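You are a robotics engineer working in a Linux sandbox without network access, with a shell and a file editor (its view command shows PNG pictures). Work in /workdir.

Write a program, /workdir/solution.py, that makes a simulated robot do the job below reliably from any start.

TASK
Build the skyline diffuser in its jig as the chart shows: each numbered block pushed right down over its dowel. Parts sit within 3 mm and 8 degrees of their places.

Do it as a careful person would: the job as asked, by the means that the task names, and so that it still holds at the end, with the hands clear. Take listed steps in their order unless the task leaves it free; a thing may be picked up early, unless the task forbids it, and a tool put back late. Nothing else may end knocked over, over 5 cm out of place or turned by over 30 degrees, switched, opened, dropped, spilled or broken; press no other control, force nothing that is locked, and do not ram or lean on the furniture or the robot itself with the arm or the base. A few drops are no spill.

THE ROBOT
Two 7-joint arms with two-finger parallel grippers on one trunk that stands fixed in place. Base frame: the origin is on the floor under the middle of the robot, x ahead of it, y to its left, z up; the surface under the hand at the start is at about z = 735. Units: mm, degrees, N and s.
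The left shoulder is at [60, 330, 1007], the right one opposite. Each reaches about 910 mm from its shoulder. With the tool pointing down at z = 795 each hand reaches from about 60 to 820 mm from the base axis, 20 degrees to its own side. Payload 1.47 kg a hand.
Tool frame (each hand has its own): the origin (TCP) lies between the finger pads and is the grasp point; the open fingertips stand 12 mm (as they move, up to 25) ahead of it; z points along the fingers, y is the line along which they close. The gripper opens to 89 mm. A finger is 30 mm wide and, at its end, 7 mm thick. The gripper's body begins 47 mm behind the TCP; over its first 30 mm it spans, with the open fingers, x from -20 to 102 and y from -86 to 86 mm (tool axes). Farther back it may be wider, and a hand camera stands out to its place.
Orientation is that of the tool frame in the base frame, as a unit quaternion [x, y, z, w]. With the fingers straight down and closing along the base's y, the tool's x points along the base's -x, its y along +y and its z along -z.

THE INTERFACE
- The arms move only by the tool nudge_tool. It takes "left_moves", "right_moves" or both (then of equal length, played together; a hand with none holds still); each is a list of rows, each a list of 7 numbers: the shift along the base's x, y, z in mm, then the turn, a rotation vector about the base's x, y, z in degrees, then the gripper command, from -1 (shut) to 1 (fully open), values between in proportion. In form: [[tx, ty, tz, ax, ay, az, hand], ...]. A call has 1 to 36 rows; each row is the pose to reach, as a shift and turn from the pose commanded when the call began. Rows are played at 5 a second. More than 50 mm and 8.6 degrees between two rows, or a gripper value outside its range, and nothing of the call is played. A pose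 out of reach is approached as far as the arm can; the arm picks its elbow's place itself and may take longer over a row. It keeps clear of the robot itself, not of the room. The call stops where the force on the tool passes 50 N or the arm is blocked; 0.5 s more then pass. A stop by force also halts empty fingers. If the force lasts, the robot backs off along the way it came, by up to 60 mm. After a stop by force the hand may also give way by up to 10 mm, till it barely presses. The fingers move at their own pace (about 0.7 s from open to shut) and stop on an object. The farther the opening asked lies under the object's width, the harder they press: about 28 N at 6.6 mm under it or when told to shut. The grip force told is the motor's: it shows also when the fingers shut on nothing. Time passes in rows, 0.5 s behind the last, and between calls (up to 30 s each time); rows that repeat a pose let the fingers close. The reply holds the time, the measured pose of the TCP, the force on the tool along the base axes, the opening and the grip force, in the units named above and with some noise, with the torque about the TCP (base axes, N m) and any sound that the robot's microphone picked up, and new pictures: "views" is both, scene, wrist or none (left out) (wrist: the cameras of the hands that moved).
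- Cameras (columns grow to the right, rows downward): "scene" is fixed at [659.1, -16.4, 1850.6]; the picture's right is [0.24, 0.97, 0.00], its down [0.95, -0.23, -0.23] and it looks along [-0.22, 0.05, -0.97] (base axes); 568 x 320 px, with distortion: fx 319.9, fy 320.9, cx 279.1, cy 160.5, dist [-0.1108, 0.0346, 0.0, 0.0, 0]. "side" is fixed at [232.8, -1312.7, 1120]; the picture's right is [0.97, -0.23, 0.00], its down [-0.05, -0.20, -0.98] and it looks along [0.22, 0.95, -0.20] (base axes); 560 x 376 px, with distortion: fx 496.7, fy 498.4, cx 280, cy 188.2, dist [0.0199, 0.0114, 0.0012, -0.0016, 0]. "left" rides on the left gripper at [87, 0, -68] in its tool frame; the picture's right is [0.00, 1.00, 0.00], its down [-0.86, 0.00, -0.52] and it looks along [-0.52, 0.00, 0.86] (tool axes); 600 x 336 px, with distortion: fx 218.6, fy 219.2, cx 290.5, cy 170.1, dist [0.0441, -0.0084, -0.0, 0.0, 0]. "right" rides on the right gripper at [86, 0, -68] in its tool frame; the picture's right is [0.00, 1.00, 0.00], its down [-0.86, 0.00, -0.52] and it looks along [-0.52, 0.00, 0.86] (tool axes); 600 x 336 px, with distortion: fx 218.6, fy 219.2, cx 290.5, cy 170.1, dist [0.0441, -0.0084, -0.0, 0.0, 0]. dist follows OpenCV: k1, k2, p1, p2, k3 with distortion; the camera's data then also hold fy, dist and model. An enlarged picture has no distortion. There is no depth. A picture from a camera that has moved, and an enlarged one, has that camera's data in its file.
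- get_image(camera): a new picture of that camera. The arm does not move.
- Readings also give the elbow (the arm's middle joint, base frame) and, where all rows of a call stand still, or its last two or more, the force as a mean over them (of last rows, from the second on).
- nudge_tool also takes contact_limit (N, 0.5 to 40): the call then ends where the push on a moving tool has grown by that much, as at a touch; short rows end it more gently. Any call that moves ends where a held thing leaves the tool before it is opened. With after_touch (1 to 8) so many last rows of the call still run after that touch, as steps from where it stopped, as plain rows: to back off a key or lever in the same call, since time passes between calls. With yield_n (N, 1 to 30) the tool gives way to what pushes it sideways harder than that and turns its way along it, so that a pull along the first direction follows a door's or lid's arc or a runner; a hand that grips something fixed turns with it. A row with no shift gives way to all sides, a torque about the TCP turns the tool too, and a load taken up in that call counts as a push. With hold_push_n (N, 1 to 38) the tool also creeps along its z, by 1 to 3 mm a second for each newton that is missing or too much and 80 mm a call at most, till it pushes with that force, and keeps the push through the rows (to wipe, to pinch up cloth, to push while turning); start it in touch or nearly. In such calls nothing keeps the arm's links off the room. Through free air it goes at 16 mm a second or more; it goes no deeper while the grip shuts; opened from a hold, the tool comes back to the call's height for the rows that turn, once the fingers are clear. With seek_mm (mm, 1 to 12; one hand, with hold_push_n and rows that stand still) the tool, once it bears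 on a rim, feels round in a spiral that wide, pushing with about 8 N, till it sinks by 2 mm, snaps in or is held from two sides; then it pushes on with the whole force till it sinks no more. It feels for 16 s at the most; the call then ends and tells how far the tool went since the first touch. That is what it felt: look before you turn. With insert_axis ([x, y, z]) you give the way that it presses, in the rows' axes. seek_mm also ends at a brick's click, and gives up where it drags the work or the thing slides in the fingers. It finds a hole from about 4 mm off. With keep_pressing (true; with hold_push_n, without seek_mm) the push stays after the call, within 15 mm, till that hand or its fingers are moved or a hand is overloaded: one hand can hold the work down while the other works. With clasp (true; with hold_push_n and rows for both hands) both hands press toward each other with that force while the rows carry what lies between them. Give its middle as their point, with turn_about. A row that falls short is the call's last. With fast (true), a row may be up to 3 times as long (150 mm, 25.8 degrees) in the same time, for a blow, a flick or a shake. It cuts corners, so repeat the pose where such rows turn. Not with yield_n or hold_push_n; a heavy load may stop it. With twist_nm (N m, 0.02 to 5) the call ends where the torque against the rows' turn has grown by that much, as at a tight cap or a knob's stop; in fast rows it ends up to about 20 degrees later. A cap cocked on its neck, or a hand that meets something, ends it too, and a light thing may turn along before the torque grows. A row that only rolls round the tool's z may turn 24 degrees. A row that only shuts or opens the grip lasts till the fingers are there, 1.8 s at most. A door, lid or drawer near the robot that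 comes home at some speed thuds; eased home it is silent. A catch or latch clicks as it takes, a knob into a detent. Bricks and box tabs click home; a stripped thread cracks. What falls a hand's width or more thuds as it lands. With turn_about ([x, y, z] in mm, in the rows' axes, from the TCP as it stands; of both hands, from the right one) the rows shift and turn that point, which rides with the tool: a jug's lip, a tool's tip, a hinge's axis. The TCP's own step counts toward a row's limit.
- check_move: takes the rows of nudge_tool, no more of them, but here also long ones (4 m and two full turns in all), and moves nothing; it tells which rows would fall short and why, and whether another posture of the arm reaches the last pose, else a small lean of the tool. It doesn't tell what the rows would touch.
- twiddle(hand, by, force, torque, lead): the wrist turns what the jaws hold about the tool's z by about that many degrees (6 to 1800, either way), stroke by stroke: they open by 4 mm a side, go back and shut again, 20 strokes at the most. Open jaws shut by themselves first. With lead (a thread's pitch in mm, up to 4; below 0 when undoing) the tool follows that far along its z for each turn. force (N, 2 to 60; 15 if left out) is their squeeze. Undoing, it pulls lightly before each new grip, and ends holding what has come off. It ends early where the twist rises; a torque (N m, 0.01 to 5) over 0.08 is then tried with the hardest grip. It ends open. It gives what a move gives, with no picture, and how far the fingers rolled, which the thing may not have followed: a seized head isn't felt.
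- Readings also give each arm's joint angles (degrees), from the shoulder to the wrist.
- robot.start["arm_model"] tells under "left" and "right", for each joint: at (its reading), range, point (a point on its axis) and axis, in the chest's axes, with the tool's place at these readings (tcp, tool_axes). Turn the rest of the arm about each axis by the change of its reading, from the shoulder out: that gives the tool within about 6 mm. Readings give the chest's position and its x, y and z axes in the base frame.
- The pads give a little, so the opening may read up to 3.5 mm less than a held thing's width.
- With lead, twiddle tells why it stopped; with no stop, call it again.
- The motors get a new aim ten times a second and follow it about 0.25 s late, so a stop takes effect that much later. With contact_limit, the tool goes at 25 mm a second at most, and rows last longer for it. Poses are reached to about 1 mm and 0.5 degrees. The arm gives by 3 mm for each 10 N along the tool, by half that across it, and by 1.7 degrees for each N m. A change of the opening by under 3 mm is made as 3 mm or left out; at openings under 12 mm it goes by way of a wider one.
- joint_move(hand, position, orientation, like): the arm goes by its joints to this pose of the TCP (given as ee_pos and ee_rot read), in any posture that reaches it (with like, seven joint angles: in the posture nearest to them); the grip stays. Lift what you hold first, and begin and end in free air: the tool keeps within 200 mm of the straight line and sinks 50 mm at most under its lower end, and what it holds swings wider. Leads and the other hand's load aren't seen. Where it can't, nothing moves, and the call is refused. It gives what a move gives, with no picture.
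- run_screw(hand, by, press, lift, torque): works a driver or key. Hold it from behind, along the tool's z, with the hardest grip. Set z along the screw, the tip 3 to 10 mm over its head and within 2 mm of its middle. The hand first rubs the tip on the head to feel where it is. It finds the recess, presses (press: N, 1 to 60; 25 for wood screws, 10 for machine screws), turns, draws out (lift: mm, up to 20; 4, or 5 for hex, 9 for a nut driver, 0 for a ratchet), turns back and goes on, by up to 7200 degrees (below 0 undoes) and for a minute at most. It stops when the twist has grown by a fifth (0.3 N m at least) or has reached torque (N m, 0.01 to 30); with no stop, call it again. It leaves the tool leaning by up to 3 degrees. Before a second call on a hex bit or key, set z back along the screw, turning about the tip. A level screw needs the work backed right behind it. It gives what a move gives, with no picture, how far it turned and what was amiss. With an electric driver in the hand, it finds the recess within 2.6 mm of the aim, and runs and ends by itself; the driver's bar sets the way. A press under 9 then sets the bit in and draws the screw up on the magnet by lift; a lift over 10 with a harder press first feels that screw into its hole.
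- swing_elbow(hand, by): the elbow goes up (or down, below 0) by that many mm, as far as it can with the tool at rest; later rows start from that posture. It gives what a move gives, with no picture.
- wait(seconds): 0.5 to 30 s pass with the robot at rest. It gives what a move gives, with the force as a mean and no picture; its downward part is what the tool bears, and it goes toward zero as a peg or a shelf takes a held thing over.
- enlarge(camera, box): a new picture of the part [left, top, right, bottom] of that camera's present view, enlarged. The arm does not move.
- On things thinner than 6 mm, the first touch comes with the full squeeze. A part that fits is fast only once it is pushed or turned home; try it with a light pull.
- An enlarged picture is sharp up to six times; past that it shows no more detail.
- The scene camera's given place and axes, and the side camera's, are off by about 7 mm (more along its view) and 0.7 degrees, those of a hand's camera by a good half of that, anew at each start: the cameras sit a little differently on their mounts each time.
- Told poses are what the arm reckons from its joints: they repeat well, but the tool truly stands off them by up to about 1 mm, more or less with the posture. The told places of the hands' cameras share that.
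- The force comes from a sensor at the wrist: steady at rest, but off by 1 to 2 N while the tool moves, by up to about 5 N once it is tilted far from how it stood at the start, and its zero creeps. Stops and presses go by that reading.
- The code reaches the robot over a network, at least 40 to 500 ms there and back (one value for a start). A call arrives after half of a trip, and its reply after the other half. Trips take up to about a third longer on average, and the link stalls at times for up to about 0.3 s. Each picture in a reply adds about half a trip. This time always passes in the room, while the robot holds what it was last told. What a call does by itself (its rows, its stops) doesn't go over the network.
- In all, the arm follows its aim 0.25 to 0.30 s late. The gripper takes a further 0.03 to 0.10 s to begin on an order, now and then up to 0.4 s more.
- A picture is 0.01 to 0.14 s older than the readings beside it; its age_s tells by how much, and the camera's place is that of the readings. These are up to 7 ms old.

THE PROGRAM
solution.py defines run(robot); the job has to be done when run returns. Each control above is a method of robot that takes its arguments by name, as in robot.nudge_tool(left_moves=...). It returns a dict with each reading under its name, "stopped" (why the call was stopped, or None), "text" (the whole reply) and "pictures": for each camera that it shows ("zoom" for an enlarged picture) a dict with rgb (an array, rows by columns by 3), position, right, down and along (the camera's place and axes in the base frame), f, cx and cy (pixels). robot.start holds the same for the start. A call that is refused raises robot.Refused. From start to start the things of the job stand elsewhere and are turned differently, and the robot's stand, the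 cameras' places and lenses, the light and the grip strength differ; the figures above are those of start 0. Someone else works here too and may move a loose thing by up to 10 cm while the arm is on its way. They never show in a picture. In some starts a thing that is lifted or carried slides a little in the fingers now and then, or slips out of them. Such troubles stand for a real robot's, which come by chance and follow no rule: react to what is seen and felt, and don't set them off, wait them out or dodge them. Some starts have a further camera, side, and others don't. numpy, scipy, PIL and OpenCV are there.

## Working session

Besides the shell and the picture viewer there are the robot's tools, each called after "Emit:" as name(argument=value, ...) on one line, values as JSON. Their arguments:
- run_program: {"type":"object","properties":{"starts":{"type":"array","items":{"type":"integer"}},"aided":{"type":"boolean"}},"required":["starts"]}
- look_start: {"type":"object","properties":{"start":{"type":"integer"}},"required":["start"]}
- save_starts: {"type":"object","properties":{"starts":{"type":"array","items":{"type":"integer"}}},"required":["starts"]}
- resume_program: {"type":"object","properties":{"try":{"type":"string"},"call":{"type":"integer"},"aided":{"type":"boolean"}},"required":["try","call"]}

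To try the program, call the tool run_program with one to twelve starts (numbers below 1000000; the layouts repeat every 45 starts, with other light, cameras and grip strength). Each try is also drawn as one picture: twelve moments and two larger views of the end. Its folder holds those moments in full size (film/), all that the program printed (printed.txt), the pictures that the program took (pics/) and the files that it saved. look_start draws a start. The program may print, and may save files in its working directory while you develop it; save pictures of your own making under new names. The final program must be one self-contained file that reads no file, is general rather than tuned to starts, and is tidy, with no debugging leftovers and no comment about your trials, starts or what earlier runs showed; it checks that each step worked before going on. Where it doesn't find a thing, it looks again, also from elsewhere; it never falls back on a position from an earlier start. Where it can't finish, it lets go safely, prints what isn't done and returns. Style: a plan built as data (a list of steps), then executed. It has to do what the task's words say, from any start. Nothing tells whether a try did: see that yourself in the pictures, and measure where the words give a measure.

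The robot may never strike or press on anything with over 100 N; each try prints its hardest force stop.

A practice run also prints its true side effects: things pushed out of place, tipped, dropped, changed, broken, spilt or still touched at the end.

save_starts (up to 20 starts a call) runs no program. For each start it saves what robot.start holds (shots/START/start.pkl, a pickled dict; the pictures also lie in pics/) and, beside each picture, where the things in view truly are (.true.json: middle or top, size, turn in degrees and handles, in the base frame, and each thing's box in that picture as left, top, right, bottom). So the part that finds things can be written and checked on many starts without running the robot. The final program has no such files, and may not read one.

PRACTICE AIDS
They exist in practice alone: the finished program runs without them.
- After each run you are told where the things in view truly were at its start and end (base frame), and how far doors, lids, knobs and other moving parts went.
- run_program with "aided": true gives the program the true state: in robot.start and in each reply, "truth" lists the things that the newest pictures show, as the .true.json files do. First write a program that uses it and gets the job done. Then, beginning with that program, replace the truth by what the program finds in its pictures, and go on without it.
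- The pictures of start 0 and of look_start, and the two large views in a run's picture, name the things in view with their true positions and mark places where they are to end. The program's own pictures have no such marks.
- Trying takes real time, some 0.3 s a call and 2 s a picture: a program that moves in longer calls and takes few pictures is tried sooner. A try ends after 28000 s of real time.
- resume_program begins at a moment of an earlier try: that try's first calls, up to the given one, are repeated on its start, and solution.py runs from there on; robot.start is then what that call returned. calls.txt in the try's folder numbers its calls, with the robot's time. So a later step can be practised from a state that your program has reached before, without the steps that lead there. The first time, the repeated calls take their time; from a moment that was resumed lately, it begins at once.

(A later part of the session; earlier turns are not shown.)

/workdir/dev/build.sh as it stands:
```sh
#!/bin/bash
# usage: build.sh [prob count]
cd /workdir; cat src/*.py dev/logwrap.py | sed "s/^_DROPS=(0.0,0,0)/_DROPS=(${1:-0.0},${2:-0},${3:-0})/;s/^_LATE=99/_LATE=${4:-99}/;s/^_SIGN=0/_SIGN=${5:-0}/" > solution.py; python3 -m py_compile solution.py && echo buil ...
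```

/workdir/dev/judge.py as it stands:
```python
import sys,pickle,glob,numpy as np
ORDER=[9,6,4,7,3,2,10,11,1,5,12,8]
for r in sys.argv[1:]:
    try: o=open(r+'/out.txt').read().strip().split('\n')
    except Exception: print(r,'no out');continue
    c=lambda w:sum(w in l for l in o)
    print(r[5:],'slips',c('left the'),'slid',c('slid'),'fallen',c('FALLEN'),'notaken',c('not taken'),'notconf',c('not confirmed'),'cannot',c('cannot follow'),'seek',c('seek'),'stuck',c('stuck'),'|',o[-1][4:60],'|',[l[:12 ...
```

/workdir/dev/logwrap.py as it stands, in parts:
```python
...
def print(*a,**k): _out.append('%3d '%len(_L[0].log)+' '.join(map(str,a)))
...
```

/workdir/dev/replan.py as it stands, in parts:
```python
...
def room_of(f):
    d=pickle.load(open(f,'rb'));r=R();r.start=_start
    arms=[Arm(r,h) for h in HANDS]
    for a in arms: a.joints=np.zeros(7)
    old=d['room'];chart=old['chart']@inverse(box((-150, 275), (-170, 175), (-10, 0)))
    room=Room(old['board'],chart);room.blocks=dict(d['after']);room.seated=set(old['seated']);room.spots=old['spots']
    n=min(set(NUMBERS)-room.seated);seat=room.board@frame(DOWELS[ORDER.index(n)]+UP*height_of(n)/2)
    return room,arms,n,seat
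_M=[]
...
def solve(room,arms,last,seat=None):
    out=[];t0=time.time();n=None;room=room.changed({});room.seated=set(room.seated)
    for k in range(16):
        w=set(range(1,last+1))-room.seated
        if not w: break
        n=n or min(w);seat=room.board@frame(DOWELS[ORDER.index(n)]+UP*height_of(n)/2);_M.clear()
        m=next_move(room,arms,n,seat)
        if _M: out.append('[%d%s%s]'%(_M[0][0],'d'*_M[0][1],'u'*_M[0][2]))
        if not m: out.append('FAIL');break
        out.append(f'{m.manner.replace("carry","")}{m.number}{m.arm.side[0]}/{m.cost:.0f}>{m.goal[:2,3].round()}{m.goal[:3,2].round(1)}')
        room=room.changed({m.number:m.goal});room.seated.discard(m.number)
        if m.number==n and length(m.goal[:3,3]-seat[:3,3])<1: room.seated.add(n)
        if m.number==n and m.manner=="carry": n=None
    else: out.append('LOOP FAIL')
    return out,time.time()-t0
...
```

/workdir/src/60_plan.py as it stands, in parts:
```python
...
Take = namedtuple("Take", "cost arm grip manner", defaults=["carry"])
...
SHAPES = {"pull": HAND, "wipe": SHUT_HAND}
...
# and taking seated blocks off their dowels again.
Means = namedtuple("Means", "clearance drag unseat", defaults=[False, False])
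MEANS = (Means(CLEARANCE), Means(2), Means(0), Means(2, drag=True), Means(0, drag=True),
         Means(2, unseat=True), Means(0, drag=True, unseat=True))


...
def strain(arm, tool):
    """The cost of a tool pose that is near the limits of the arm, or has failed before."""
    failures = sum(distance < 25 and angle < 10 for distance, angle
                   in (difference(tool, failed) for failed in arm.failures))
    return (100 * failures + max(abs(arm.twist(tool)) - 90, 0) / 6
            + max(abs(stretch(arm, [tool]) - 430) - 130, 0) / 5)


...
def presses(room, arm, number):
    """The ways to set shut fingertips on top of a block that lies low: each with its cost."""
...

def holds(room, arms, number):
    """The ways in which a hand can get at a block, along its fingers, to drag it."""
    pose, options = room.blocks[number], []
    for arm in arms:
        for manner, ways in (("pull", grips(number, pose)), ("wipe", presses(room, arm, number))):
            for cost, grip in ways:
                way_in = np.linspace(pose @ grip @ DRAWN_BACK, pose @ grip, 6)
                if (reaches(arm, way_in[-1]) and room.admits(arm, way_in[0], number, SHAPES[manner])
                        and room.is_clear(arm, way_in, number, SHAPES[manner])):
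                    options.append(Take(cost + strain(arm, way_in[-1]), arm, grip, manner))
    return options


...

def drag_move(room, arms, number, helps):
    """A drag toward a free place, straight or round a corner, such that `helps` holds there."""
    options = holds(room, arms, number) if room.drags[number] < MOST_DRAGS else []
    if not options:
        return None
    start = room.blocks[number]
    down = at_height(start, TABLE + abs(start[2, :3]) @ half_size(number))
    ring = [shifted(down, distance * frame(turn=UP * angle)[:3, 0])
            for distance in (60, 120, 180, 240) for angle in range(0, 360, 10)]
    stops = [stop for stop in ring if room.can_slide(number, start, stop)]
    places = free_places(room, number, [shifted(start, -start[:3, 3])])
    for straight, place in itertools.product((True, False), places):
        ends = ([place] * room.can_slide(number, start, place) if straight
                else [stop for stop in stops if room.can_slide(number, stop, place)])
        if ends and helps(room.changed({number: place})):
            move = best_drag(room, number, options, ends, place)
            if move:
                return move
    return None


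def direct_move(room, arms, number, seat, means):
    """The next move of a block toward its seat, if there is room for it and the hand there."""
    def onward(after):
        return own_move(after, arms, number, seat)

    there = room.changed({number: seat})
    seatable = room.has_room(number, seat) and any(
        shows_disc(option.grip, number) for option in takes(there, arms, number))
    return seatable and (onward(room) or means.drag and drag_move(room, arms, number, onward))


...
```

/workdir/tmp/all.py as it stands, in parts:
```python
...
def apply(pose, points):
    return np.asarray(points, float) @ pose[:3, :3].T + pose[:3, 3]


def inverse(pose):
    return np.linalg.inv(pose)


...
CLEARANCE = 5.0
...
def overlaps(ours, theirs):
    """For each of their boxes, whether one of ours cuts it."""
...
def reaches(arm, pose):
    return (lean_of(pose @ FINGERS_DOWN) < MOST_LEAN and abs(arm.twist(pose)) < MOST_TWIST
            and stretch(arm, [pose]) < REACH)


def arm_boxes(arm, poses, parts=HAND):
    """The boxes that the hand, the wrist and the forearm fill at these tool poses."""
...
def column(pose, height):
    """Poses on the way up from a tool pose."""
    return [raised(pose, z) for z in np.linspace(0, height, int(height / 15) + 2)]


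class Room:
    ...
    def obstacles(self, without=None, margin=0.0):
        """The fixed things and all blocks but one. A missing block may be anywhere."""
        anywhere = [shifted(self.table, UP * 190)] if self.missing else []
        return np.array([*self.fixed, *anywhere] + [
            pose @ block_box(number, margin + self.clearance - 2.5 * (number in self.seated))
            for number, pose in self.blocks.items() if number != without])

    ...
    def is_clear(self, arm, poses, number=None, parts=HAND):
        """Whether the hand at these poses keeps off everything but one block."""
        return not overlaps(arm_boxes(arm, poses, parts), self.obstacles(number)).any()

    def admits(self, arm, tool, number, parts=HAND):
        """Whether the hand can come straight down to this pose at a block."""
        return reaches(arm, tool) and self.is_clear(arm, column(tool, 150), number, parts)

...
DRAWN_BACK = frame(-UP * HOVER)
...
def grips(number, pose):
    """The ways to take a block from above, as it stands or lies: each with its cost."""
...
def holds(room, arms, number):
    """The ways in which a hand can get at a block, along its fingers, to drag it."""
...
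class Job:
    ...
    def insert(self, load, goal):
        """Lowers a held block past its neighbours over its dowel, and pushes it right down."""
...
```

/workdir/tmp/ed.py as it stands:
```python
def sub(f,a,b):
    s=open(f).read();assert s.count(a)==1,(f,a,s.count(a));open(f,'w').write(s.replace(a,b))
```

Emit:
run_program(starts=[126,131,133,135,138,129,140,141], aided=true)

```text
start 126: the program ran to its end; ended at 837 s after 565 calls; force stops 0; side effects: none; picture: runs/027_start126/film.png
truly, at the start (base frame, mm): birch diffuser block middle [554.0, 286.0, 790.0], turned -80.0 degrees; birch diffuser block middle [415.0, 172.0, 750.0], turned -54.0 degrees; walnut diffuser block middle [461.0, 80.0, 785.0], turned 129.0 degrees; cherry diffuser block middle [424.0, -153.0, 755.0], turned 158.0 degrees; oak diffuser block middle [536.0, -231.0, 780.0], turned 56.0 degrees; oak diffuser block middle [393.0, -467.0, 760.0], turned -1.0 degrees; oak diffuser block middle [422.0, 259.0, 800.0], turned -175.0 degrees; walnut diffuser block middle [655.0, 156.0, 805.0], turned 176.0 degrees; cherry diffuser block middle [688.0, 26.0, 795.0], turned 86.0 degrees; birch diffuser block middle [654.0, -209.0, 770.0], turned 155.0 degrees; walnut diffuser block middle [538.0, -366.0, 765.0], turned 5.0 degrees; cherry diffuser block middle [583.0, -428.0, 775.0], turned -97.0 degrees; diffuser board middle [555.0, -70.0, 747.0], turned -90.0 degrees; diffuser chart middle [814.0, -293.0, 868.0], turned -93.0 degrees
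truly, at the end (base frame, mm): birch diffuser block middle [608.0, -7.0, 802.0], turned -90.0 degrees; birch diffuser block middle [524.0, -7.0, 762.0], turned -89.0 degrees; walnut diffuser block middle [525.0, -133.0, 797.0], turned 88.0 degrees; cherry diffuser block middle [566.0, -49.0, 767.0], turned -180.0 degrees; oak diffuser block middle [608.0, -132.0, 792.0], turned 91.0 degrees; oak diffuser block middle [566.0, -7.0, 772.0], turned 91.0 degrees; oak diffuser block middle [566.0, -132.0, 812.0], turned 0.0 degrees; walnut diffuser block middle [524.0, -91.0, 817.0], turned -180.0 degrees; cherry diffuser block middle [565.0, -91.0, 807.0], turned -180.0 degrees; birch diffuser block middle [524.0, -49.0, 782.0], turned -178.0 degrees; walnut diffuser block middle [608.0, -91.0, 777.0], turned 1.0 degrees; cherry diffuser block middle [608.0, -49.0, 787.0], turned -179.0 degrees
truly, parts that move: brown spares box inner wall turns from 90 (shut) to 0 (open) degrees: -0 at the start, -0 to -0 on the way, -0 at the end; brown spares box wall top turns from 90 (shut) to 0 (open) degrees: -0 at the start, -0 to -0 on the way, -0 at the end
565   inspect 12 [-0.6  0.1  0.3] -0.3
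566 cpu 39 s, calls 566, test drops 0

start 131: the program ran to its end; ended at 773 s after 523 calls; force stops 0; side effects: none; picture: runs/027_start131/film.png
truly, at the start (base frame, mm): birch diffuser block middle [587.0, 299.0, 790.0], turned -116.0 degrees; birch diffuser block middle [575.0, 230.0, 750.0], turned -113.0 degrees; walnut diffuser block middle [424.0, 214.0, 785.0], turned 44.0 degrees; cherry diffuser block middle [430.0, -91.0, 755.0], turned 61.0 degrees; oak diffuser block middle [542.0, -338.0, 780.0], turned -119.0 degrees; oak diffuser block middle [509.0, -430.0, 760.0], turned -6.0 degrees; oak diffuser block middle [527.0, 382.0, 800.0], turned -19.0 degrees; walnut diffuser block middle [666.0, 248.0, 805.0], turned -123.0 degrees; cherry diffuser block middle [700.0, 113.0, 795.0], turned -88.0 degrees; birch diffuser block middle [642.0, -172.0, 770.0], turned -70.0 degrees; walnut diffuser block middle [587.0, -251.0, 765.0], turned 14.0 degrees; cherry diffuser block middle [699.0, -394.0, 775.0], turned 149.0 degrees; diffuser board middle [605.0, -20.0, 747.0], turned -90.0 degrees; diffuser chart middle [859.0, -236.0, 868.0], turned -91.0 degrees
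truly, at the end (base frame, mm): birch diffuser block middle [657.0, 43.0, 802.0], turned -180.0 degrees; birch diffuser block middle [574.0, 42.0, 762.0], turned -90.0 degrees; walnut diffuser block middle [575.0, -82.0, 797.0], turned 1.0 degrees; cherry diffuser block middle [616.0, 1.0, 767.0], turned 91.0 degrees; oak diffuser block middle [658.0, -82.0, 792.0], turned -89.0 degrees; oak diffuser block middle [616.0, 43.0, 772.0], turned 1.0 degrees; oak diffuser block middle [616.0, -82.0, 812.0], turned -90.0 degrees; walnut diffuser block middle [574.0, -41.0, 817.0], turned -180.0 degrees; cherry diffuser block middle [616.0, -40.0, 807.0], turned -179.0 degrees; birch diffuser block middle [575.0, 1.0, 782.0], turned -89.0 degrees; walnut diffuser block middle [657.0, -40.0, 777.0], turned 1.0 degrees; cherry diffuser block middle [658.0, 1.0, 787.0], turned -179.0 degrees
truly, parts that move: brown spares box inner wall turns from 90 (shut) to 0 (open) degrees: -0 at the start, -0 to -0 on the way, -0 at the end
523   inspect 12 [ 0.2 -0.8  1.6] -0.3
524 cpu 44 s, calls 524, test drops 0

start 133: the program ran to its end; ended at 837 s after 579 calls; force stops 0; side effects: none; picture: runs/027_start133/film.png
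truly, at the start (base frame, mm): birch diffuser block middle [507.0, 249.0, 790.0], turned 2.0 degrees; birch diffuser block middle [403.0, 143.0, 750.0], turned -110.0 degrees; walnut diffuser block middle [503.0, 97.0, 785.0], turned -77.0 degrees; cherry diffuser block middle [394.0, -157.0, 755.0], turned -64.0 degrees; oak diffuser block middle [464.0, -327.0, 780.0], turned -69.0 degrees; oak diffuser block middle [535.0, -501.0, 760.0], turned 118.0 degrees; oak diffuser block middle [647.0, 238.0, 800.0], turned 16.0 degrees; walnut diffuser block middle [579.0, 212.0, 805.0], turned -97.0 degrees; cherry diffuser block middle [598.0, 94.0, 795.0], turned -7.0 degrees; birch diffuser block middle [618.0, -223.0, 770.0], turned 162.0 degrees; walnut diffuser block middle [548.0, -265.0, 765.0], turned 68.0 degrees; cherry diffuser block middle [604.0, -394.0, 775.0], turned 11.0 degrees; diffuser board middle [555.0, -70.0, 747.0], turned -90.0 degrees; diffuser chart middle [839.0, -286.0, 868.0], turned -91.0 degrees
truly, at the end (base frame, mm): birch diffuser block middle [608.0, -8.0, 802.0], turned 0.0 degrees; birch diffuser block middle [525.0, -8.0, 762.0], turned -90.0 degrees; walnut diffuser block middle [525.0, -133.0, 797.0], turned -90.0 degrees; cherry diffuser block middle [566.0, -49.0, 767.0], turned -90.0 degrees; oak diffuser block middle [608.0, -133.0, 792.0], turned 0.0 degrees; oak diffuser block middle [566.0, -8.0, 772.0], turned 180.0 degrees; oak diffuser block middle [566.0, -133.0, 812.0], turned -90.0 degrees; walnut diffuser block middle [524.0, -91.0, 817.0], turned -90.0 degrees; cherry diffuser block middle [566.0, -91.0, 807.0], turned -90.0 degrees; birch diffuser block middle [525.0, -49.0, 782.0], turned 180.0 degrees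; walnut diffuser block middle [608.0, -91.0, 777.0], turned 90.0 degrees; cherry diffuser block middle [608.0, -50.0, 787.0], turned 90.0 degrees
truly, parts that move: brown spares box inner wall turns from 90 (shut) to 0 (open) degrees: -0 at the start, -0 to -0 on the way, -0 at the end; brown spares box wall top turns from 90 (shut) to 0 (open) degrees: -0 at the start, -0 to -0 on the way, -0 at the end
579   inspect 12 [ 1.  -1.3  2. ] -0.1
580 cpu 41 s, calls 580, test drops 0

start 135: the program ran to its end; ended at 888 s after 600 calls; force stops 0; side effects: none; picture: runs/027_start135/film.png
truly, at the start (base frame, mm): birch diffuser block middle [476.0, 369.0, 790.0], turned -6.0 degrees; birch diffuser block middle [471.0, 213.0, 750.0], turned 107.0 degrees; walnut diffuser block middle [382.0, 168.0, 785.0], turned -100.0 degrees; cherry diffuser block middle [331.0, -96.0, 755.0], turned 148.0 degrees; oak diffuser block middle [400.0, -268.0, 780.0], turned -81.0 degrees; oak diffuser block middle [424.0, -439.0, 760.0], turned 97.0 degrees; oak diffuser block middle [559.0, 405.0, 800.0], turned -110.0 degrees; walnut diffuser block middle [548.0, 265.0, 805.0], turned 161.0 degrees; cherry diffuser block middle [548.0, 127.0, 795.0], turned -21.0 degrees; birch diffuser block middle [492.0, -203.0, 770.0], turned 145.0 degrees; walnut diffuser block middle [532.0, -320.0, 765.0], turned -53.0 degrees; cherry diffuser block middle [463.0, -329.0, 775.0], turned -90.0 degrees; diffuser board middle [505.0, -20.0, 747.0], turned -90.0 degrees; diffuser chart middle [755.0, -270.0, 868.0], turned -82.0 degrees; leaflet middle [791.0, 220.0, 868.0], turned 90.0 degrees
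truly, at the end (base frame, mm): birch diffuser block middle [558.0, 43.0, 802.0], turned -89.0 degrees; birch diffuser block middle [474.0, 43.0, 762.0], turned 91.0 degrees; walnut diffuser block middle [475.0, -82.0, 797.0], turned -90.0 degrees; cherry diffuser block middle [516.0, 1.0, 767.0], turned -180.0 degrees; oak diffuser block middle [558.0, -82.0, 792.0], turned -89.0 degrees; oak diffuser block middle [516.0, 43.0, 772.0], turned -179.0 degrees; oak diffuser block middle [516.0, -82.0, 812.0], turned -180.0 degrees; walnut diffuser block middle [474.0, -40.0, 817.0], turned -180.0 degrees; cherry diffuser block middle [516.0, -40.0, 807.0], turned 90.0 degrees; birch diffuser block middle [474.0, 1.0, 782.0], turned -179.0 degrees; walnut diffuser block middle [558.0, -40.0, 777.0], turned -89.0 degrees; cherry diffuser block middle [558.0, 2.0, 787.0], turned -90.0 degrees; binding post pack middle [440.0, -655.0, 746.0], turned -86.0 degrees
truly, parts that move: brown spares box inner wall turns from 90 (shut) to 0 (open) degrees: -0 at the start, -0 to -0 on the way, -0 at the end
600   inspect 12 [-0.3  0.9  0.1] -0.1
601 cpu 54 s, calls 601, test drops 0

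start 138: the program ran to its end; ended at 934 s after 587 calls; force stops 0; side effects: none; picture: runs/027_start138/film.png
truly, at the start (base frame, mm): birch diffuser block middle [676.0, 357.0, 790.0], turned -89.0 degrees; birch diffuser block middle [523.0, 220.0, 750.0], turned -122.0 degrees; walnut diffuser block middle [560.0, 121.0, 785.0], turned -73.0 degrees; cherry diffuser block middle [612.0, -167.0, 755.0], turned 25.0 degrees; oak diffuser block middle [653.0, -285.0, 780.0], turned -107.0 degrees; oak diffuser block middle [599.0, -372.0, 760.0], turned 3.0 degrees; oak diffuser block middle [774.0, 279.0, 800.0], turned -37.0 degrees; walnut diffuser block middle [717.0, 194.0, 805.0], turned -79.0 degrees; cherry diffuser block middle [795.0, 99.0, 795.0], turned 11.0 degrees; birch diffuser block middle [697.0, -160.0, 770.0], turned -153.0 degrees; walnut diffuser block middle [720.0, -241.0, 765.0], turned 6.0 degrees; cherry diffuser block middle [699.0, -356.0, 775.0], turned 53.0 degrees; diffuser board middle [655.0, -20.0, 747.0], turned -90.0 degrees
truly, at the end (base frame, mm): birch diffuser block middle [708.0, 42.0, 802.0], turned -89.0 degrees; birch diffuser block middle [625.0, 42.0, 762.0], turned -89.0 degrees; walnut diffuser block middle [625.0, -82.0, 797.0], turned -90.0 degrees; cherry diffuser block middle [666.0, 1.0, 767.0], turned 0.0 degrees; oak diffuser block middle [708.0, -82.0, 792.0], turned -90.0 degrees; oak diffuser block middle [666.0, 42.0, 772.0], turned 0.0 degrees; oak diffuser block middle [666.0, -83.0, 812.0], turned -90.0 degrees; walnut diffuser block middle [625.0, -41.0, 817.0], turned -90.0 degrees; cherry diffuser block middle [666.0, -41.0, 807.0], turned -90.0 degrees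; birch diffuser block middle [625.0, 1.0, 782.0], turned 180.0 degrees; walnut diffuser block middle [708.0, -41.0, 777.0], turned 0.0 degrees; cherry diffuser block middle [708.0, 1.0, 787.0], turned 90.0 degrees
truly, parts that move: brown spares box inner wall turns from 90 (shut) to 0 (open) degrees: -0 at the start, -0 to -0 on the way, -0 at the end
587   inspect 12 [ 1.4 -1.2  2.3] -0.3
588 cpu 41 s, calls 588, test drops 0

start 129: the program ran to its end; ended at 997 s after 714 calls; force stops 0; side effects: none; picture: runs/027_start129/film.png
truly, at the start (base frame, mm): birch diffuser block middle [636.0, 393.0, 790.0], turned 173.0 degrees; birch diffuser block middle [445.0, 281.0, 750.0], turned -163.0 degrees; walnut diffuser block middle [517.0, 202.0, 785.0], turned -106.0 degrees; cherry diffuser block middle [495.0, -169.0, 755.0], turned -104.0 degrees; oak diffuser block middle [598.0, -108.0, 780.0], turned -67.0 degrees; oak diffuser block middle [534.0, -321.0, 760.0], turned 7.0 degrees; oak diffuser block middle [750.0, 333.0, 800.0], turned 159.0 degrees; walnut diffuser block middle [615.0, 222.0, 805.0], turned -51.0 degrees; cherry diffuser block middle [694.0, 237.0, 795.0], turned 156.0 degrees; birch diffuser block middle [681.0, -106.0, 770.0], turned -78.0 degrees; walnut diffuser block middle [578.0, -210.0, 765.0], turned -57.0 degrees; cherry diffuser block middle [662.0, -294.0, 775.0], turned -69.0 degrees; diffuser board middle [605.0, 30.0, 747.0], turned -90.0 degrees
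truly, at the end (base frame, mm): birch diffuser block middle [657.0, 93.0, 802.0], turned 91.0 degrees; birch diffuser block middle [574.0, 93.0, 762.0], turned -179.0 degrees; walnut diffuser block middle [575.0, -32.0, 797.0], turned -89.0 degrees; cherry diffuser block middle [616.0, 51.0, 767.0], turned -89.0 degrees; oak diffuser block middle [658.0, -32.0, 792.0], turned -90.0 degrees; oak diffuser block middle [615.0, 93.0, 772.0], turned 1.0 degrees; oak diffuser block middle [616.0, -32.0, 812.0], turned 90.0 degrees; walnut diffuser block middle [575.0, 10.0, 817.0], turned -90.0 degrees; cherry diffuser block middle [616.0, 9.0, 807.0], turned -179.0 degrees; birch diffuser block middle [574.0, 51.0, 782.0], turned -89.0 degrees; walnut diffuser block middle [658.0, 10.0, 777.0], turned -89.0 degrees; cherry diffuser block middle [657.0, 52.0, 787.0], turned 1.0 degrees; binding post pack middle [540.0, -605.0, 746.0], turned -86.0 degrees
truly, parts that move: brown spares box inner wall turns from 90 (shut) to 0 (open) degrees: -0 at the start, -0 to -0 on the way, -0 at the end
714   inspect 12 [ 2.7 -0.8  2. ] -0.7
715 cpu 48 s, calls 715, test drops 0

start 140: the program ran to its end; ended at 497 s after 280 calls; force stops 0; side effects: none; picture: runs/027_start140/film.png
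truly, at the start (base frame, mm): birch diffuser block middle [439.0, 153.0, 790.0], turned 1.0 degrees; birch diffuser block middle [538.0, 106.0, 750.0], turned 22.0 degrees; walnut diffuser block middle [481.0, 24.0, 785.0], turned -77.0 degrees; cherry diffuser block middle [457.0, -222.0, 755.0], turned -82.0 degrees; oak diffuser block middle [530.0, -370.0, 780.0], turned -89.0 degrees; oak diffuser block middle [457.0, -469.0, 760.0], turned -90.0 degrees; oak diffuser block middle [711.0, 191.0, 800.0], turned 17.0 degrees; walnut diffuser block middle [746.0, 118.0, 805.0], turned -106.0 degrees; cherry diffuser block middle [665.0, 51.0, 795.0], turned 89.0 degrees; birch diffuser block middle [598.0, -258.0, 770.0], turned 156.0 degrees; walnut diffuser block middle [710.0, -320.0, 765.0], turned -70.0 degrees; cherry diffuser block middle [696.0, -439.0, 775.0], turned -34.0 degrees; diffuser board middle [605.0, -120.0, 747.0], turned -90.0 degrees
truly, at the end (base frame, mm): birch diffuser block middle [658.0, -58.0, 802.0], turned 1.0 degrees; birch diffuser block middle [574.0, -58.0, 762.0], turned 1.0 degrees; walnut diffuser block middle [574.0, -183.0, 797.0], turned -89.0 degrees; cherry diffuser block middle [616.0, -99.0, 767.0], turned -89.0 degrees; oak diffuser block middle [658.0, -183.0, 792.0], turned -88.0 degrees; oak diffuser block middle [616.0, -57.0, 772.0], turned 1.0 degrees; oak diffuser block middle [616.0, -183.0, 812.0], turned 91.0 degrees; walnut diffuser block middle [574.0, -141.0, 817.0], turned -89.0 degrees; cherry diffuser block middle [616.0, -141.0, 807.0], turned 92.0 degrees; birch diffuser block middle [574.0, -100.0, 782.0], turned -179.0 degrees; walnut diffuser block middle [658.0, -141.0, 777.0], turned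 -89.0 degrees; cherry diffuser block middle [658.0, -99.0, 787.0], turned 1.0 degrees
280   inspect 12 [-0.6 -0.5 -0.2] 0.2
281 cpu 22 s, calls 281, test drops 0

start 141: the program ran to its end; ended at 1004 s after 588 calls; force stops 0; side effects: none; picture: runs/027_start141/film.png
truly, at the start (base frame, mm): birch diffuser block middle [464.0, 238.0, 790.0], turned 87.0 degrees; birch diffuser block middle [446.0, 166.0, 750.0], turned 4.0 degrees; walnut diffuser block middle [437.0, 77.0, 785.0], turned -67.0 degrees; cherry diffuser block middle [415.0, -194.0, 755.0], turned -23.0 degrees; oak diffuser block middle [452.0, -306.0, 780.0], turned -129.0 degrees; oak diffuser block middle [526.0, -471.0, 760.0], turned 12.0 degrees; oak diffuser block middle [628.0, 255.0, 800.0], turned -173.0 degrees; walnut diffuser block middle [615.0, 171.0, 805.0], turned -104.0 degrees; cherry diffuser block middle [579.0, 68.0, 795.0], turned 166.0 degrees; birch diffuser block middle [520.0, -248.0, 770.0], turned -173.0 degrees; walnut diffuser block middle [584.0, -299.0, 765.0], turned -78.0 degrees; cherry diffuser block middle [607.0, -420.0, 775.0], turned -132.0 degrees; diffuser board middle [555.0, -70.0, 747.0], turned -90.0 degrees; diffuser chart middle [800.0, -308.0, 868.0], turned -87.0 degrees
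truly, at the end (base frame, mm): birch diffuser block middle [608.0, -7.0, 802.0], turned 91.0 degrees; birch diffuser block middle [525.0, -7.0, 762.0], turned 0.0 degrees; walnut diffuser block middle [525.0, -132.0, 797.0], turned -89.0 degrees; cherry diffuser block middle [566.0, -49.0, 767.0], turned 1.0 degrees; oak diffuser block middle [608.0, -132.0, 792.0], turned -90.0 degrees; oak diffuser block middle [566.0, -7.0, 772.0], turned 91.0 degrees; oak diffuser block middle [566.0, -132.0, 812.0], turned -179.0 degrees; walnut diffuser block middle [524.0, -91.0, 817.0], turned 0.0 degrees; cherry diffuser block middle [566.0, -91.0, 807.0], turned -180.0 degrees; birch diffuser block middle [525.0, -49.0, 782.0], turned -179.0 degrees; walnut diffuser block middle [608.0, -90.0, 777.0], turned -89.0 degrees; cherry diffuser block middle [608.0, -49.0, 787.0], turned -89.0 degrees
truly, parts that move: brown spares box inner wall turns from 90 (shut) to 0 (open) degrees: -0 at the start, -0 to -0 on the way, -0 at the end
588   inspect 12 [ 0.6 -0.7  0.6] 0.1
589 cpu 41 s, calls 589, test drops 0
```

```bash
cd /workdir && python3 dev/judge.py runs/027_* && grep -h -A2 "DRAG" runs/027_*/out.txt | cut -c1-170 | head -60
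```

```text
027_start126 slips 2 slid 2 fallen 3 notaken 0 notconf 2 cannot 0 seek 0 stuck 0 | cpu 39 s, calls 566, test drops 0 | []
027_start129 slips 3 slid 0 fallen 5 notaken 1 notconf 3 cannot 0 seek 0 stuck 0 | cpu 48 s, calls 715, test drops 0 | []
027_start131 slips 0 slid 0 fallen 3 notaken 0 notconf 1 cannot 0 seek 0 stuck 0 | cpu 44 s, calls 524, test drops 0 | []
027_start133 slips 1 slid 0 fallen 4 notaken 0 notconf 2 cannot 0 seek 0 stuck 0 | cpu 41 s, calls 580, test drops 0 | []
027_start135 slips 0 slid 0 fallen 4 notaken 0 notconf 2 cannot 6 seek 0 stuck 0 | cpu 54 s, calls 601, test drops 0 | []
027_start138 slips 0 slid 1 fallen 4 notaken 0 notconf 2 cannot 0 seek 0 stuck 0 | cpu 41 s, calls 588, test drops 0 | []
027_start140 slips 0 slid 1 fallen 0 notaken 0 notconf 0 cannot 0 seek 1 stuck 0 | cpu 22 s, calls 281, test drops 0 | []
027_start141 slips 0 slid 1 fallen 4 notaken 0 notconf 2 cannot 0 seek 0 stuck 0 | cpu 41 s, calls 589, test drops 0 | []
284 DRAG pull 9 left cost 39 lean 30>30 from [827. 452. 755.] [-1.   0.2  0. ] to [488. 391. 755.] [-1.   0.2  0. ]
292   dragged to [ 0.  -0.5  1.2]
294 unwind left [ -95.  -33.   41.  120. -146.  -80.  118.]
--
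496 DRAG pull 9 left cost 44 lean 32>32 from [812. 449. 756.] [-1. -0. -0.] to [488. 391. 759.] [-1. -0. -0.]
504   dragged to [-0.  -0.6  0.2]
506 unwind left [-148.   65.  149.  140.  -31.   85.   13.]
--
409 DRAG pull 12 left cost 45 lean 31>31 from [808. 249. 756.] [-1.   0.3 -0. ] to [503. 258. 758.] [-1.   0.3 -0. ]
417   dragged to [-0.1 -0.7 -0.4]
419 unwind left [ -89.  -30.   38.  119. -149.  -77.  122.]
--
361 DRAG pull 10 left cost 36 lean 30>30 from [771. 107. 755.] [-1.  -0.2  0. ] to [468. 137. 755.] [-1.  -0.2  0. ]
369   dragged to [0.5 0.6 0.4]
371 unwind left [ 128.   52. -164.  141.   23.   79.  -42.]
--
288 DRAG pull 10 left cost 34 lean 30>30 from [706. 186. 755.] [-0.9 -0.5  0. ] to [429. 192. 755.] [-0.9 -0.5  0. ]
296   dragged to [-0.2 -0.2 -0.1]
298 unwind left [ 60. -81. -34. 137. -47. 103.  31.]
--
439 DRAG pull 10 left cost 34 lean 31>31 from [720. 157. 758.] [-1.  -0.1 -0. ] to [429. 192. 758.] [-1.  -0.1 -0. ]
447   dragged to [ 0.   0.1 -0.1]
449 unwind left [ 130.   52. -165.  141.   22.   79.  -42.]
--
299 DRAG pull 12 left cost 46 lean 45>45 from [878. 202. 755.] [-1.   0.2  0. ] to [524. 211. 755.] [-1.   0.2  0. ]
308   dragged to [ 0.3  1.1 -0.4]
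310 unwind left [  73.   39. -136.  120. -140.  -84.  110.]
--
451 DRAG pull 12 left cost 40 lean 30>30 from [853. 398. 755.] [-1.   0.1  0. ] to [523. 357. 755.] [-1.   0.1  0. ]
459   dragged to [ 0.3 -0.2 -0.2]
461 unwind left [ -73.  -24.   30.  118. -156.  -74.  131.]
--
285 DRAG wipe 11 left cost 77 lean 20>20 from [745.  92. 757.] [0.9 0.5 0. ] to [412. 108. 760.] [0.9 0.5 0. ]
303   dragged to [ 0.7 -0.2 -3.5]
306 unwind left [-34. -50.   5. 142.  12.  75. -32.]
--
474 DRAG pull 12 left cost 29 lean 15>15 from [758. 104. 755.] [-1.   0.3  0. ] to [505. 145. 755.] [-1.   0.3  0. ]
482   dragged to [-0.1  0.4 -0.2]
517 FALLEN [12]
```

```bash
cd /workdir && export OMP_NUM_THREADS=1 && cat dev/offline.py | head -30; cat dev/randsign.py; cat dev/randboard.py | head -40; python3 dev/replan.py runs/025_start131/fallen451.pkl runs/023_start120/fallen547.pkl
```

```text
import sys;sys.path.insert(0,'dev')
from util import *
globals().update(src())
import time
np.set_printoptions(suppress=True,precision=1,linewidth=200)
ORDER=[9,6,4,7,3,2,10,11,1,5,12,8]
def layout(s):
    T={}
    for f in glob.glob(f'shots/{s}/pics/*.true.json'):
        for t in json.load(open(f))['things']:
            T[round((t['size'][2]-20)/10) if 'diffuser block' in t['name'] and 'size' in t else t['name']]=t
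    return T
class R: pass
def setup(s):
    T=layout(s);r=R();r.start=pickle.load(open(f'shots/{s}/start.pkl','rb'))
    arms=[Arm(r,h) for h in HANDS]
    for a in arms: a.joints=np.zeros(7)
    if 'diffuser board' not in T: return None
    b=T['diffuser board'];board=frame(np.add(b['centre'],(10,0,0)))
    c=T.get('diffuser chart',dict(centre=np.add(b['centre'],(230,-230,127)),yaw=-90))
    chart=frame(c['centre'],UP*c['yaw'])@frame((-62,-19,0),(58,0,0))
    room=Room(board,chart)
    for n in NUMBERS:
        if n in T: room.blocks[n]=frame(T[n]['centre'],UP*T[n]['yaw'])
    room.mark_spots()
    for n in NUMBERS: room.blocks.setdefault(n,AWAY)
    return room,arms,board
def desc(m):
    g=m.grip;t=np.degrees(np.arcsin(np.clip(g[2,0],-1,1)));return f'{m.number}{m.arm.side[0]}{t:+.0f}'
if __name__=='__main__':
import sys;sys.path.insert(0,'dev')
from replan import *
import signal
def case(seed):
    rng=np.random.default_rng(seed)
    while True:
        s=int(rng.choice(sorted(map(int,os.listdir('shots')))));x=setup(s)
        if x and all(p[2,3]>0 for p in x[0].blocks.values()): break
    room,arms,board=x;n=int(rng.integers(8,13))
    seats={k:board@frame(DOWELS[ORDER.index(k)]+UP*height_of(k)/2) for k in NUMBERS}
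    for k in range(1,n): room.blocks[k]=seats[k];room.seated.add(k)
    while True:
        pose=board@frame((rng.uniform(170,290),rng.uniform(40,440),11),UP*rng.normal(0,40))@frame(turn=(0,90,0))
        sol=np.array([*board@PROPS,*board@SIGNS,room.chart]+[q@block_box(k) for k,q in room.blocks.items() if k!=n])
        if not overlaps((pose@block_box(n,-3))[None],sol).any(): break
    room.blocks[n]=pose
    return s,room,arms,n,seats[n],90
class TO(Exception): pass
def h(*a): raise TO
if __name__=='__main__':
    signal.signal(signal.SIGALRM,h)
    for seed in (range(int(sys.argv[1]),int(sys.argv[2])) if len(sys.argv)==3 else map(int,sys.argv[1].split(','))):
        s,room,arms,n,seat,pitch=case(seed);signal.alarm(90)
        try: out,t=solve(room,arms,n,seat)
        except TO: out,t=['TIMEOUT FAIL'],90
        signal.alarm(0)
        print(seed,'bx',room.board[0,3],'n',n,'own',apply(inverse(room.board),room.blocks[n][:3,3])[:2].round(),'near %.0f'%apply(inverse(room.board)@room.blocks[n]@block_box(n),CUBE)[:,0].min(),'dir',bearing(room.blocks[n][:3,2]).round(),f'{t:.0f}s',*[o.split('>')[0] for o in out],flush=True)
"""random fallen poses on or behind the board"""
import sys;sys.path.insert(0,'dev')
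from replan import *
import signal
def case(seed):
    rng=np.random.default_rng(seed)
    while True:
        s=int(rng.choice(sorted(map(int,os.listdir('shots')))));x=setup(s)
        if x and all(p[2,3]>0 for p in x[0].blocks.values()): break
    room,arms,board=x;n=int(rng.integers(2,13))
    seats={k:board@frame(DOWELS[ORDER.index(k)]+UP*height_of(k)/2) for k in NUMBERS}
    for k in range(1,n): room.blocks[k]=seats[k];room.seated.add(k)
    sol=np.array([room.table,board@BOARD,*board@TRIMMINGS,room.chart,board@box((195,600),(-900,900),(-12,263))]+[q@block_box(k) for k,q in room.blocks.items() if k!=n])
    def settle(pose):
        p=at_height(pose,TABLE+260)
        for step in (8,2,.5):
            while not overlaps((shifted(p,-UP*step)@block_box(n))[None],sol).any(): p=shifted(p,-UP*step)
        return p
    while True:
        p=seats[n][:3,3]+rng.normal(0,45,3)
        pose=settle(frame(p,UP*rng.uniform(0,360))@frame(turn=(0,rng.choice([90,90,60,120,30,180]),0)))
        if pose[2,3]>TABLE+200: continue
        for it in range(500):   # descend in energy
            q=frame(pose[:3,3]+rng.normal(0,1.5,3)-UP*.7,rng.normal(0,2.5,3))@shifted(pose,-pose[:3,3])
            if q[2,3]<pose[2,3]+.05 and not overlaps((q@block_box(n))[None],sol).any(): pose=q
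        pose=levelled(pose,n,room)
        break
    room.blocks[n]=pose
    return s,room,arms,n,seats[n],lean_of(pose)
class TO(Exception): pass
def h(*a): raise TO
if __name__=='__main__':
    signal.signal(signal.SIGALRM,h)
    for seed in (range(int(sys.argv[1]),int(sys.argv[2])) if len(sys.argv)==3 else map(int,sys.argv[1].split(','))):
        s,room,arms,n,seat,pitch=case(seed);signal.alarm(400)
        try: out,t=solve(room,arms,n,seat)
        except TO: out,t=['TIMEOUT FAIL'],400
        signal.alarm(0)
        print(seed,'s',s,'bx',room.board[0,3],'n',n,'lean %.0f'%pitch,'own',apply(inverse(room.board),room.blocks[n][:3,3]).round(),'dir',bearing(room.blocks[n][:3,2]).round(),f'{t:.0f}s',*[o.split('>')[0] for o in out],flush=True)
025_start131/fallen451.pkl 10 4s [2d] wipe10l/92>[426. 176.][-1.  0. -0.] 10r/18>[466. 176.][0. 0. 1.] 10r/3>[617. -39.][0. 0. 1.]
023_start120/fallen547.pkl 11 3s [2d] wipe11l/75>[478. 340.][0.8 0.6 0. ] 11l/13>[478. 340.][0. 0. 1.] 11l/8>[517. -82.][0. 0. 1.]
```

```bash
cd /workdir && export OMP_NUM_THREADS=1 && cat > tmp/why.py <<'E'
import sys;sys.path.insert(0,'dev')
from replan import *
for f in sys.argv[1:]:
    room,arms,n,seat=room_of(f)
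    pose=room.blocks[n];print(f,n,'own',apply(inverse(room.board),pose[:3,3]),pose[:3,2],pose[2,:3],'board',room.board[:3,3])
    for cl in (2,0):
        room.clearance=cl
        op=holds(room,arms,n);print(cl,Counter((o.manner,o.arm.side) for o in op))
    names=['table','board','dowels','chart','sign0','sign1','prop0','prop1']+[k for k in room.blocks if k!=n]
    arm=arms[0];C=Counter()
    for cost,grip in grips(n,pose):
        way_in=np.linspace(pose@grip@DRAWN_BACK,pose@grip,6)
        if not reaches(arm,way_in[-1]): C['reach']+=1;continue
        h=overlaps(arm_boxes(arm,way_in),room.obstacles(n))
        h2=overlaps(arm_boxes(arm,column(way_in[0],150)),room.obstacles(n))
        C[tuple(str(a) for a,b in zip(names,h) if b),tuple(str(a) for a,b in zip(names,h2) if b)]+=1
    for k,v in C.most_common(): print('  ',k,v)
E
python3 tmp/why.py runs/025_start131/fallen451.pkl runs/023_start120/fallen547.pkl
(timeout 550 python3 dev/randsign.py 0 30 > tmp/rs.txt 2>&1 &) ; timeout 550 python3 dev/randboard.py 0 20 > tmp/rb.txt 2>&1; cat tmp/rb.txt | cut -c1-170
```

```text
runs/025_start131/fallen451.pkl 10 own [217.  172.5   9.8] [-1.  0. -0.] [ 1.  -0.1 -0. ] board [616.7 -18.3 747. ]
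2 Counter({('wipe', 'left'): 3})
0 Counter({('wipe', 'left'): 4})
   reach 117
   (('sign0', 'prop0', '12'), ('sign0',)) 6
   (('12',), ()) 3
   (('12',), ('12',)) 3
   ((), ('sign0',)) 2
   (('sign0',), ('sign0',)) 2
   (('table', '12'), ('12',)) 2
   (('table',), ('sign0',)) 1
   (('table', '12'), ('sign0',)) 1
   (('table', '12'), ()) 1
runs/023_start120/fallen547.pkl 11 own [221.5 412.2   7.9] [0.8 0.6 0. ] [ 1. -0.  0.] board [516.9 -19.2 747.1]
2 Counter({('wipe', 'left'): 9})
0 Counter({('wipe', 'left'): 9})
   reach 89
   (('sign0', 'prop1'), ('sign0', 'prop1')) 23
   (('prop1',), ()) 13
   (('sign0', 'prop1'), ('sign0',)) 4
   (('prop1', '12'), ('12',)) 1
0 s 38 bx 615.0 n 9 lean 78 own [ 41. 132.  18.] dir -62.0 1s 9l/21 9l/2
1 s 21 bx 615.0 n 7 lean 146 own [116. -49.  36.] dir -153.0 3s FAIL
2 s 37 bx 665.0 n 4 lean 25 own [ 15. -43.  40.] dir -90.0 1s 4r/3 4r/5
3 s 36 bx 565.0 n 2 lean 90 own [-121.   38.    8.] dir 40.0 2s 2l/13 2l/21 2l/8
4 s 32 bx 565.0 n 12 lean 67 own [-53. 109.  39.] dir -144.0 1s 12l/11 12l/1
5 s 30 bx 515.0 n 10 lean 45 own [-103.  -14.   49.] dir -1.0 9s [2u] 8r/1 10l/14 8r/1 10r/1
6 s 20 bx 615.0 n 7 lean 25 own [  92. -178.   36.] dir -104.0 1s 7r/2 7r/1
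7 s 28 bx 565.0 n 9 lean 180 own [ 30.  23. 135.] dir -136.0 2s 9r/77 9l/20 9l/2
8 s 32 bx 565.0 n 5 lean 90 own [-100.  -37.   20.] dir -40.0 1s 5r/17 5l/1
9 s 18 bx 615.0 n 11 lean 180 own [  11. -138.   53.] dir 168.0 2s 11r/37 11r/23 11r/8
10 s 34 bx 565.0 n 12 lean 180 own [-93. -62.  70.] dir 45.0 2s 12r/38 12r/24 12r/1
11 s 6 bx 565.0 n 3 lean 97 own [ 55. 118.  21.] dir 64.0 6s 10l/2 3r/12 3r/15 3r/28
12 s 27 bx 715.0 n 4 lean 90 own [111.  25.   8.] dir 130.0 6s 10l/15 12l/3 4l/51 4l/26
13 s 40 bx 515.0 n 11 lean 82 own [-139.  -23.   15.] dir 31.0 1s 11l/26 11r/8
14 s 6 bx 565.0 n 11 lean 90 own [ -52. -166.    8.] dir -134.0 1s 11r/11 11r/8
15 s 41 bx 615.0 n 9 lean 141 own [97.  1. 42.] dir 83.0 11s [0] 9r/68 9r/13 9r/10
16 s 24 bx 565.0 n 8 lean 98 own [-58. -39.  31.] dir -178.0 1s 8r/18 8r/1
17 s 33 bx 565.0 n 11 lean 90 own [  10. -130.    8.] dir -14.0 2s 11r/31 11r/11 11r/8
18 s 40 bx 515.0 n 6 lean 90 own [13. 71. 70.] dir -5.0 1s 6r/39 6r/1
19 s 18 bx 615.0 n 5 lean 144 own [-38. -47.  43.] dir 107.0 2s 5r/4 5l/19 5r/1
```

```bash
cd /workdir && sleep 60; cat tmp/rs.txt | cut -c1-170; sed -n 1,40p dev/fiteval.py
```

```text
0 bx 615.0 n 11 own [202.  56.] near 136 dir 4.0 8s FAIL
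1 bx 615.0 n 10 own [207. 209.] near 144 dir -21.0 3s [2d] wipe10l/81 10l/11 10l/2
2 bx 665.0 n 9 own [250. 209.] near 194 dir -4.0 4s [2d] wipe9l/99 9l/30 9l/14 9l/13
3 bx 565.0 n 8 own [181. 213.] near 154 dir -81.0 7s [2d] wipe8l/72 8l/7 8r/19 8r/1
4 bx 565.0 n 12 own [231. 430.] near 160 dir 26.0 3s [2d] wipe12l/77 12l/11 12l/1
5 bx 515.0 n 12 own [267. 246.] near 194 dir 17.0 3s [2d] pull12l/41 12l/12 12l/1
6 bx 615.0 n 10 own [211. 188.] near 150 dir -6.0 13s [2d] 12l/1 [2d] wipe10l/70 10l/23 10l/15 10r/1
7 bx 565.0 n 11 own [275.  42.] near 220 dir 54.0 2s FAIL
8 bx 565.0 n 9 own [274. 196.] near 219 dir -38.0 11s [2d] 11l/32 [2d] wipe9l/71 9l/7 9l/19 9l/1
9 bx 615.0 n 12 own [204. 281.] near 133 dir 26.0 3s [2d] pull12l/45 12l/12 12r/2
10 bx 565.0 n 12 own [269. 175.] near 196 dir -14.0 3s [2d] pull12l/44 12l/16 12r/1
11 bx 565.0 n 8 own [230. 281.] near 176 dir -20.0 26s [2d] wipe8l/118 [2d] 12l/2 [2d] pull8l/37 8l/8 8r/12 8r/1
12 bx 715.0 n 9 own [184. 399.] near 129 dir 40.0 8s 11l/3 9l/32 9l/20 9l/15
13 bx 515.0 n 12 own [179. 419.] near 140 dir 73.0 4s [2d] wipe12l/69 12l/11 12l/2
14 bx 565.0 n 12 own [247. 259.] near 177 dir 1.0 3s [2d] pull12l/37 12l/12 12l/2
15 bx 615.0 n 11 own [268. 178.] near 204 dir -37.0 10s [2d] wipe11l/114 [2d] wipe11l/94 11l/8 11l/12 11r/10
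import sys;sys.path.insert(0,'dev')
from falls import *
from multiprocessing import Pool
G=fallen_block.__globals__
def one(a):
    f,n=a;room,far,close,T,after=fall(f);t=T[n];c=np.array(t['centre']);log=[];G['print']=lambda *a:log.append(' '.join(map(str,a)))
    V=near_views(close,c);near=c+np.random.default_rng(n).normal(0,7,3);t0=time.time()
    g=fallen_block([clue_from(v,room) for v in V],room,near)
    own=apply(inverse(room.board),c);on=bool((abs(own[:2]+(11,0))<(100,112)).all())
    if g is None: return f,n,on,None,None,log,None,time.time()-t0
    return f,n,on,g.pose[:3,3]-c,lean_of(g.pose)-t.get('tilt',0),log,g.pose,time.time()-t0
if __name__=='__main__':
    F=json.load(open('tmp/falls.json'))
    with Pool(2) as p: R_=p.map(one,F,1)
    pickle.dump(R_,open('tmp/fiteval.pkl','wb'))
    for on in (False,True):
        E=[r for r in R_ if r[2]==on];ok=[r for r in E if r[3] is not None];e=np.array([length(r[3]) for r in ok]);l=np.array([abs(r[4]) for r in ok])
        print('on board' if on else 'table',len(E),'found',len(ok),'err 50/90/max',np.percentile(e,[50,90,100]),'>4.5:',(e>4.5).sum(),'lean>8:',(l>8).sum(),'t %.1f'%np.mean([r[7] for r in E]))
    for r in R_:
        if r[3] is None or length(r[3])>4.5 or abs(r[4])>8: print(r[0][5:],r[1],r[2],r[3],None if r[4] is None else round(r[4]),[l[-24:] for l in r[5]])
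```

```bash
cd /workdir && export OMP_NUM_THREADS=1 && cp -r src tmp/src_v27 && cat tmp/ed.py && python3 - <<'E'
import sys;sys.path.insert(0,'tmp')
from ed import sub
f='src/60_plan.py'
sub(f,'''Means = namedtuple("Means", "clearance drag unseat", defaults=[False, False])
MEANS = (Means(CLEARANCE), Means(2), Means(0), Means(2, drag=True), Means(0, drag=True),
         Means(2, unseat=True), Means(0, drag=True, unseat=True))
''','''Means = namedtuple("Means", "clearance drags unseat", defaults=[(), False])
MEANS = (Means(CLEARANCE), Means(2), Means(0), Means(2, ["pull"]), Means(0, ["pull"]),
         Means(2, ["pull", "wipe"]), Means(0, ["pull", "wipe"]),
         Means(2, unseat=True), Means(0, ["pull", "wipe"], unseat=True))
''')
sub(f,'''def holds(room, arms, number):
    """The ways in which a hand can get at a block, along its fingers, to drag it."""
    pose, options = room.blocks[number], []
    for arm in arms:
        for manner, ways in (("pull", grips(number, pose)), ("wipe", presses(room, arm, number))):
            for cost, grip in ways:
                way_in = np.linspace(pose @ grip @ DRAWN_BACK, pose @ grip, 6)
                if (reaches(arm, way_in[-1]) and room.admits(arm, way_in[0], number, SHAPES[manner])
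                        and room.is_clear(arm, way_in, number, SHAPES[manner])):
                    options.append(Take(cost + strain(arm, way_in[-1]), arm, grip, manner))
    return options
''','''def holds(room, arms, number, manners):
    """The ways in which a hand can get at a block, along its fingers, to drag it."""
    pose, options = room.blocks[number], []
    for arm, manner in itertools.product(arms, manners):
        for cost, grip in grips(number, pose) if manner == "pull" else presses(room, arm, number):
            way_in = np.linspace(pose @ grip @ DRAWN_BACK, pose @ grip, 6)
            if (reaches(arm, way_in[-1]) and room.admits(arm, way_in[0], number, SHAPES[manner])
                    and room.is_clear(arm, way_in, number, SHAPES[manner])):
                options.append(Take(cost + strain(arm, way_in[-1]), arm, grip, manner))
    return options
''')
sub(f,'''def drag_move(room, arms, number, helps):''','''def drag_move(room, arms, number, manners, helps):''')
sub(f,'''holds(room, arms, number) if room''','''holds(room, arms, number, manners) if room''')
sub(f,'''(onward(room) or means.drag and drag_move(room, arms, number, onward))''','''(onward(room) or drag_move(room, arms, number, means.drags, onward))''')
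sub('dev/replan.py',"'d'*_M[0][1]","''.join(x[0] for x in _M[0][1])")
E
pkill -f randsign; python3 dev/replan.py runs/025_start131/fallen451.pkl runs/023_start120/fallen547.pkl
(timeout 500 python3 dev/randsign.py 0 10 > tmp/rs.txt 2>&1 &) ; timeout 500 python3 dev/randsign.py 10 20 > tmp/rs2.txt 2>&1; sleep 20; cat tmp/rs.txt tmp/rs2.txt | cut -c1-170
```

```text
def sub(f,a,b):
    s=open(f).read();assert s.count(a)==1,(f,a,s.count(a));open(f,'w').write(s.replace(a,b))
025_start131/fallen451.pkl 10 26s [2p] 12l/2>[504. 218.][0. 0. 1.] [2p] pull10l/49>[810. 215.][-1.  0. -0.] [2p] pull10l/51>[660. 302.][-1.  0. -0.] 10l/2>[660. 302.][-0.7 -0.7  0. ] 10l/27>[660. 302.][0. 0. 1.] 10l/3>[617. -39.][0. 0. 1.]
023_start120/fallen547.pkl 11 3s [2pw] wipe11l/75>[478. 340.][0.8 0.6 0. ] 11l/13>[478. 340.][0. 0. 1.] 11l/8>[517. -82.][0. 0. 1.]
0 bx 615.0 n 11 own [202.  56.] near 136 dir 4.0 8s FAIL
1 bx 615.0 n 10 own [207. 209.] near 144 dir -21.0 11s [2p] 12l/2 [2p] pull10l/50 10l/10 10l/14 10l/2
2 bx 665.0 n 9 own [250. 209.] near 194 dir -4.0 36s [2p] 10l/3 [2p] 12l/3 [2p] pull9l/77 [2p] pull9l/54 9l/26 9l/26 9l/13
3 bx 565.0 n 8 own [181. 213.] near 154 dir -81.0 9s [2pw] wipe8l/72 8l/7 8r/19 8r/1
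4 bx 565.0 n 12 own [231. 430.] near 160 dir 26.0 4s [2pw] wipe12l/77 12l/11 12l/1
5 bx 515.0 n 12 own [267. 246.] near 194 dir 17.0 3s [2p] pull12l/41 12l/12 12l/1
6 bx 615.0 n 10 own [211. 188.] near 150 dir -6.0 18s [2p] 12l/1 [2p] pull10l/35 10r/34 10r/13 10r/1
7 bx 565.0 n 11 own [275.  42.] near 220 dir 54.0 3s FAIL
8 bx 565.0 n 9 own [274. 196.] near 219 dir -38.0 17s [2p] 11l/34 [2p] pull9l/59 9l/22 9l/1
9 bx 615.0 n 12 own [204. 281.] near 133 dir 26.0 3s [2p] pull12l/45 12l/12 12r/2
10 bx 565.0 n 12 own [269. 175.] near 196 dir -14.0 3s [2p] pull12l/44 12l/16 12r/1
11 bx 565.0 n 8 own [230. 281.] near 176 dir -20.0 36s [2p] 11l/1 [2p] 12l/7 [2p] pull8l/56 [2p] pull8l/26 8l/10 8l/17 8l/2
12 bx 715.0 n 9 own [184. 399.] near 129 dir 40.0 8s 11l/3 9l/32 9l/20 9l/15
13 bx 515.0 n 12 own [179. 419.] near 140 dir 73.0 5s [2pw] wipe12l/69 12l/11 12l/2
14 bx 565.0 n 12 own [247. 259.] near 177 dir 1.0 3s [2p] pull12l/37 12l/12 12l/2
15 bx 615.0 n 11 own [268. 178.] near 204 dir -37.0 6s [2p] 12l/2 [2p] pull11l/79 11l/12 11l/14
16 bx 565.0 n 10 own [245.  49.] near 181 dir 22.0 15s FAIL
17 bx 565.0 n 12 own [189. 263.] near 129 dir -50.0 2s 12l/30 12l/21 12l/1
18 bx 515.0 n 9 own [239. 230.] near 199 dir 113.0 19s [2pw] 12l/1 [2pw] wipe9l/78 9l/18 9l/2
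19 bx 615.0 n 9 own [203.  64.] near 145 dir 27.0 5s FAIL
```

```bash
cd /workdir && dev/build.sh 0.3 3 0 99 1
```

```text
built
```

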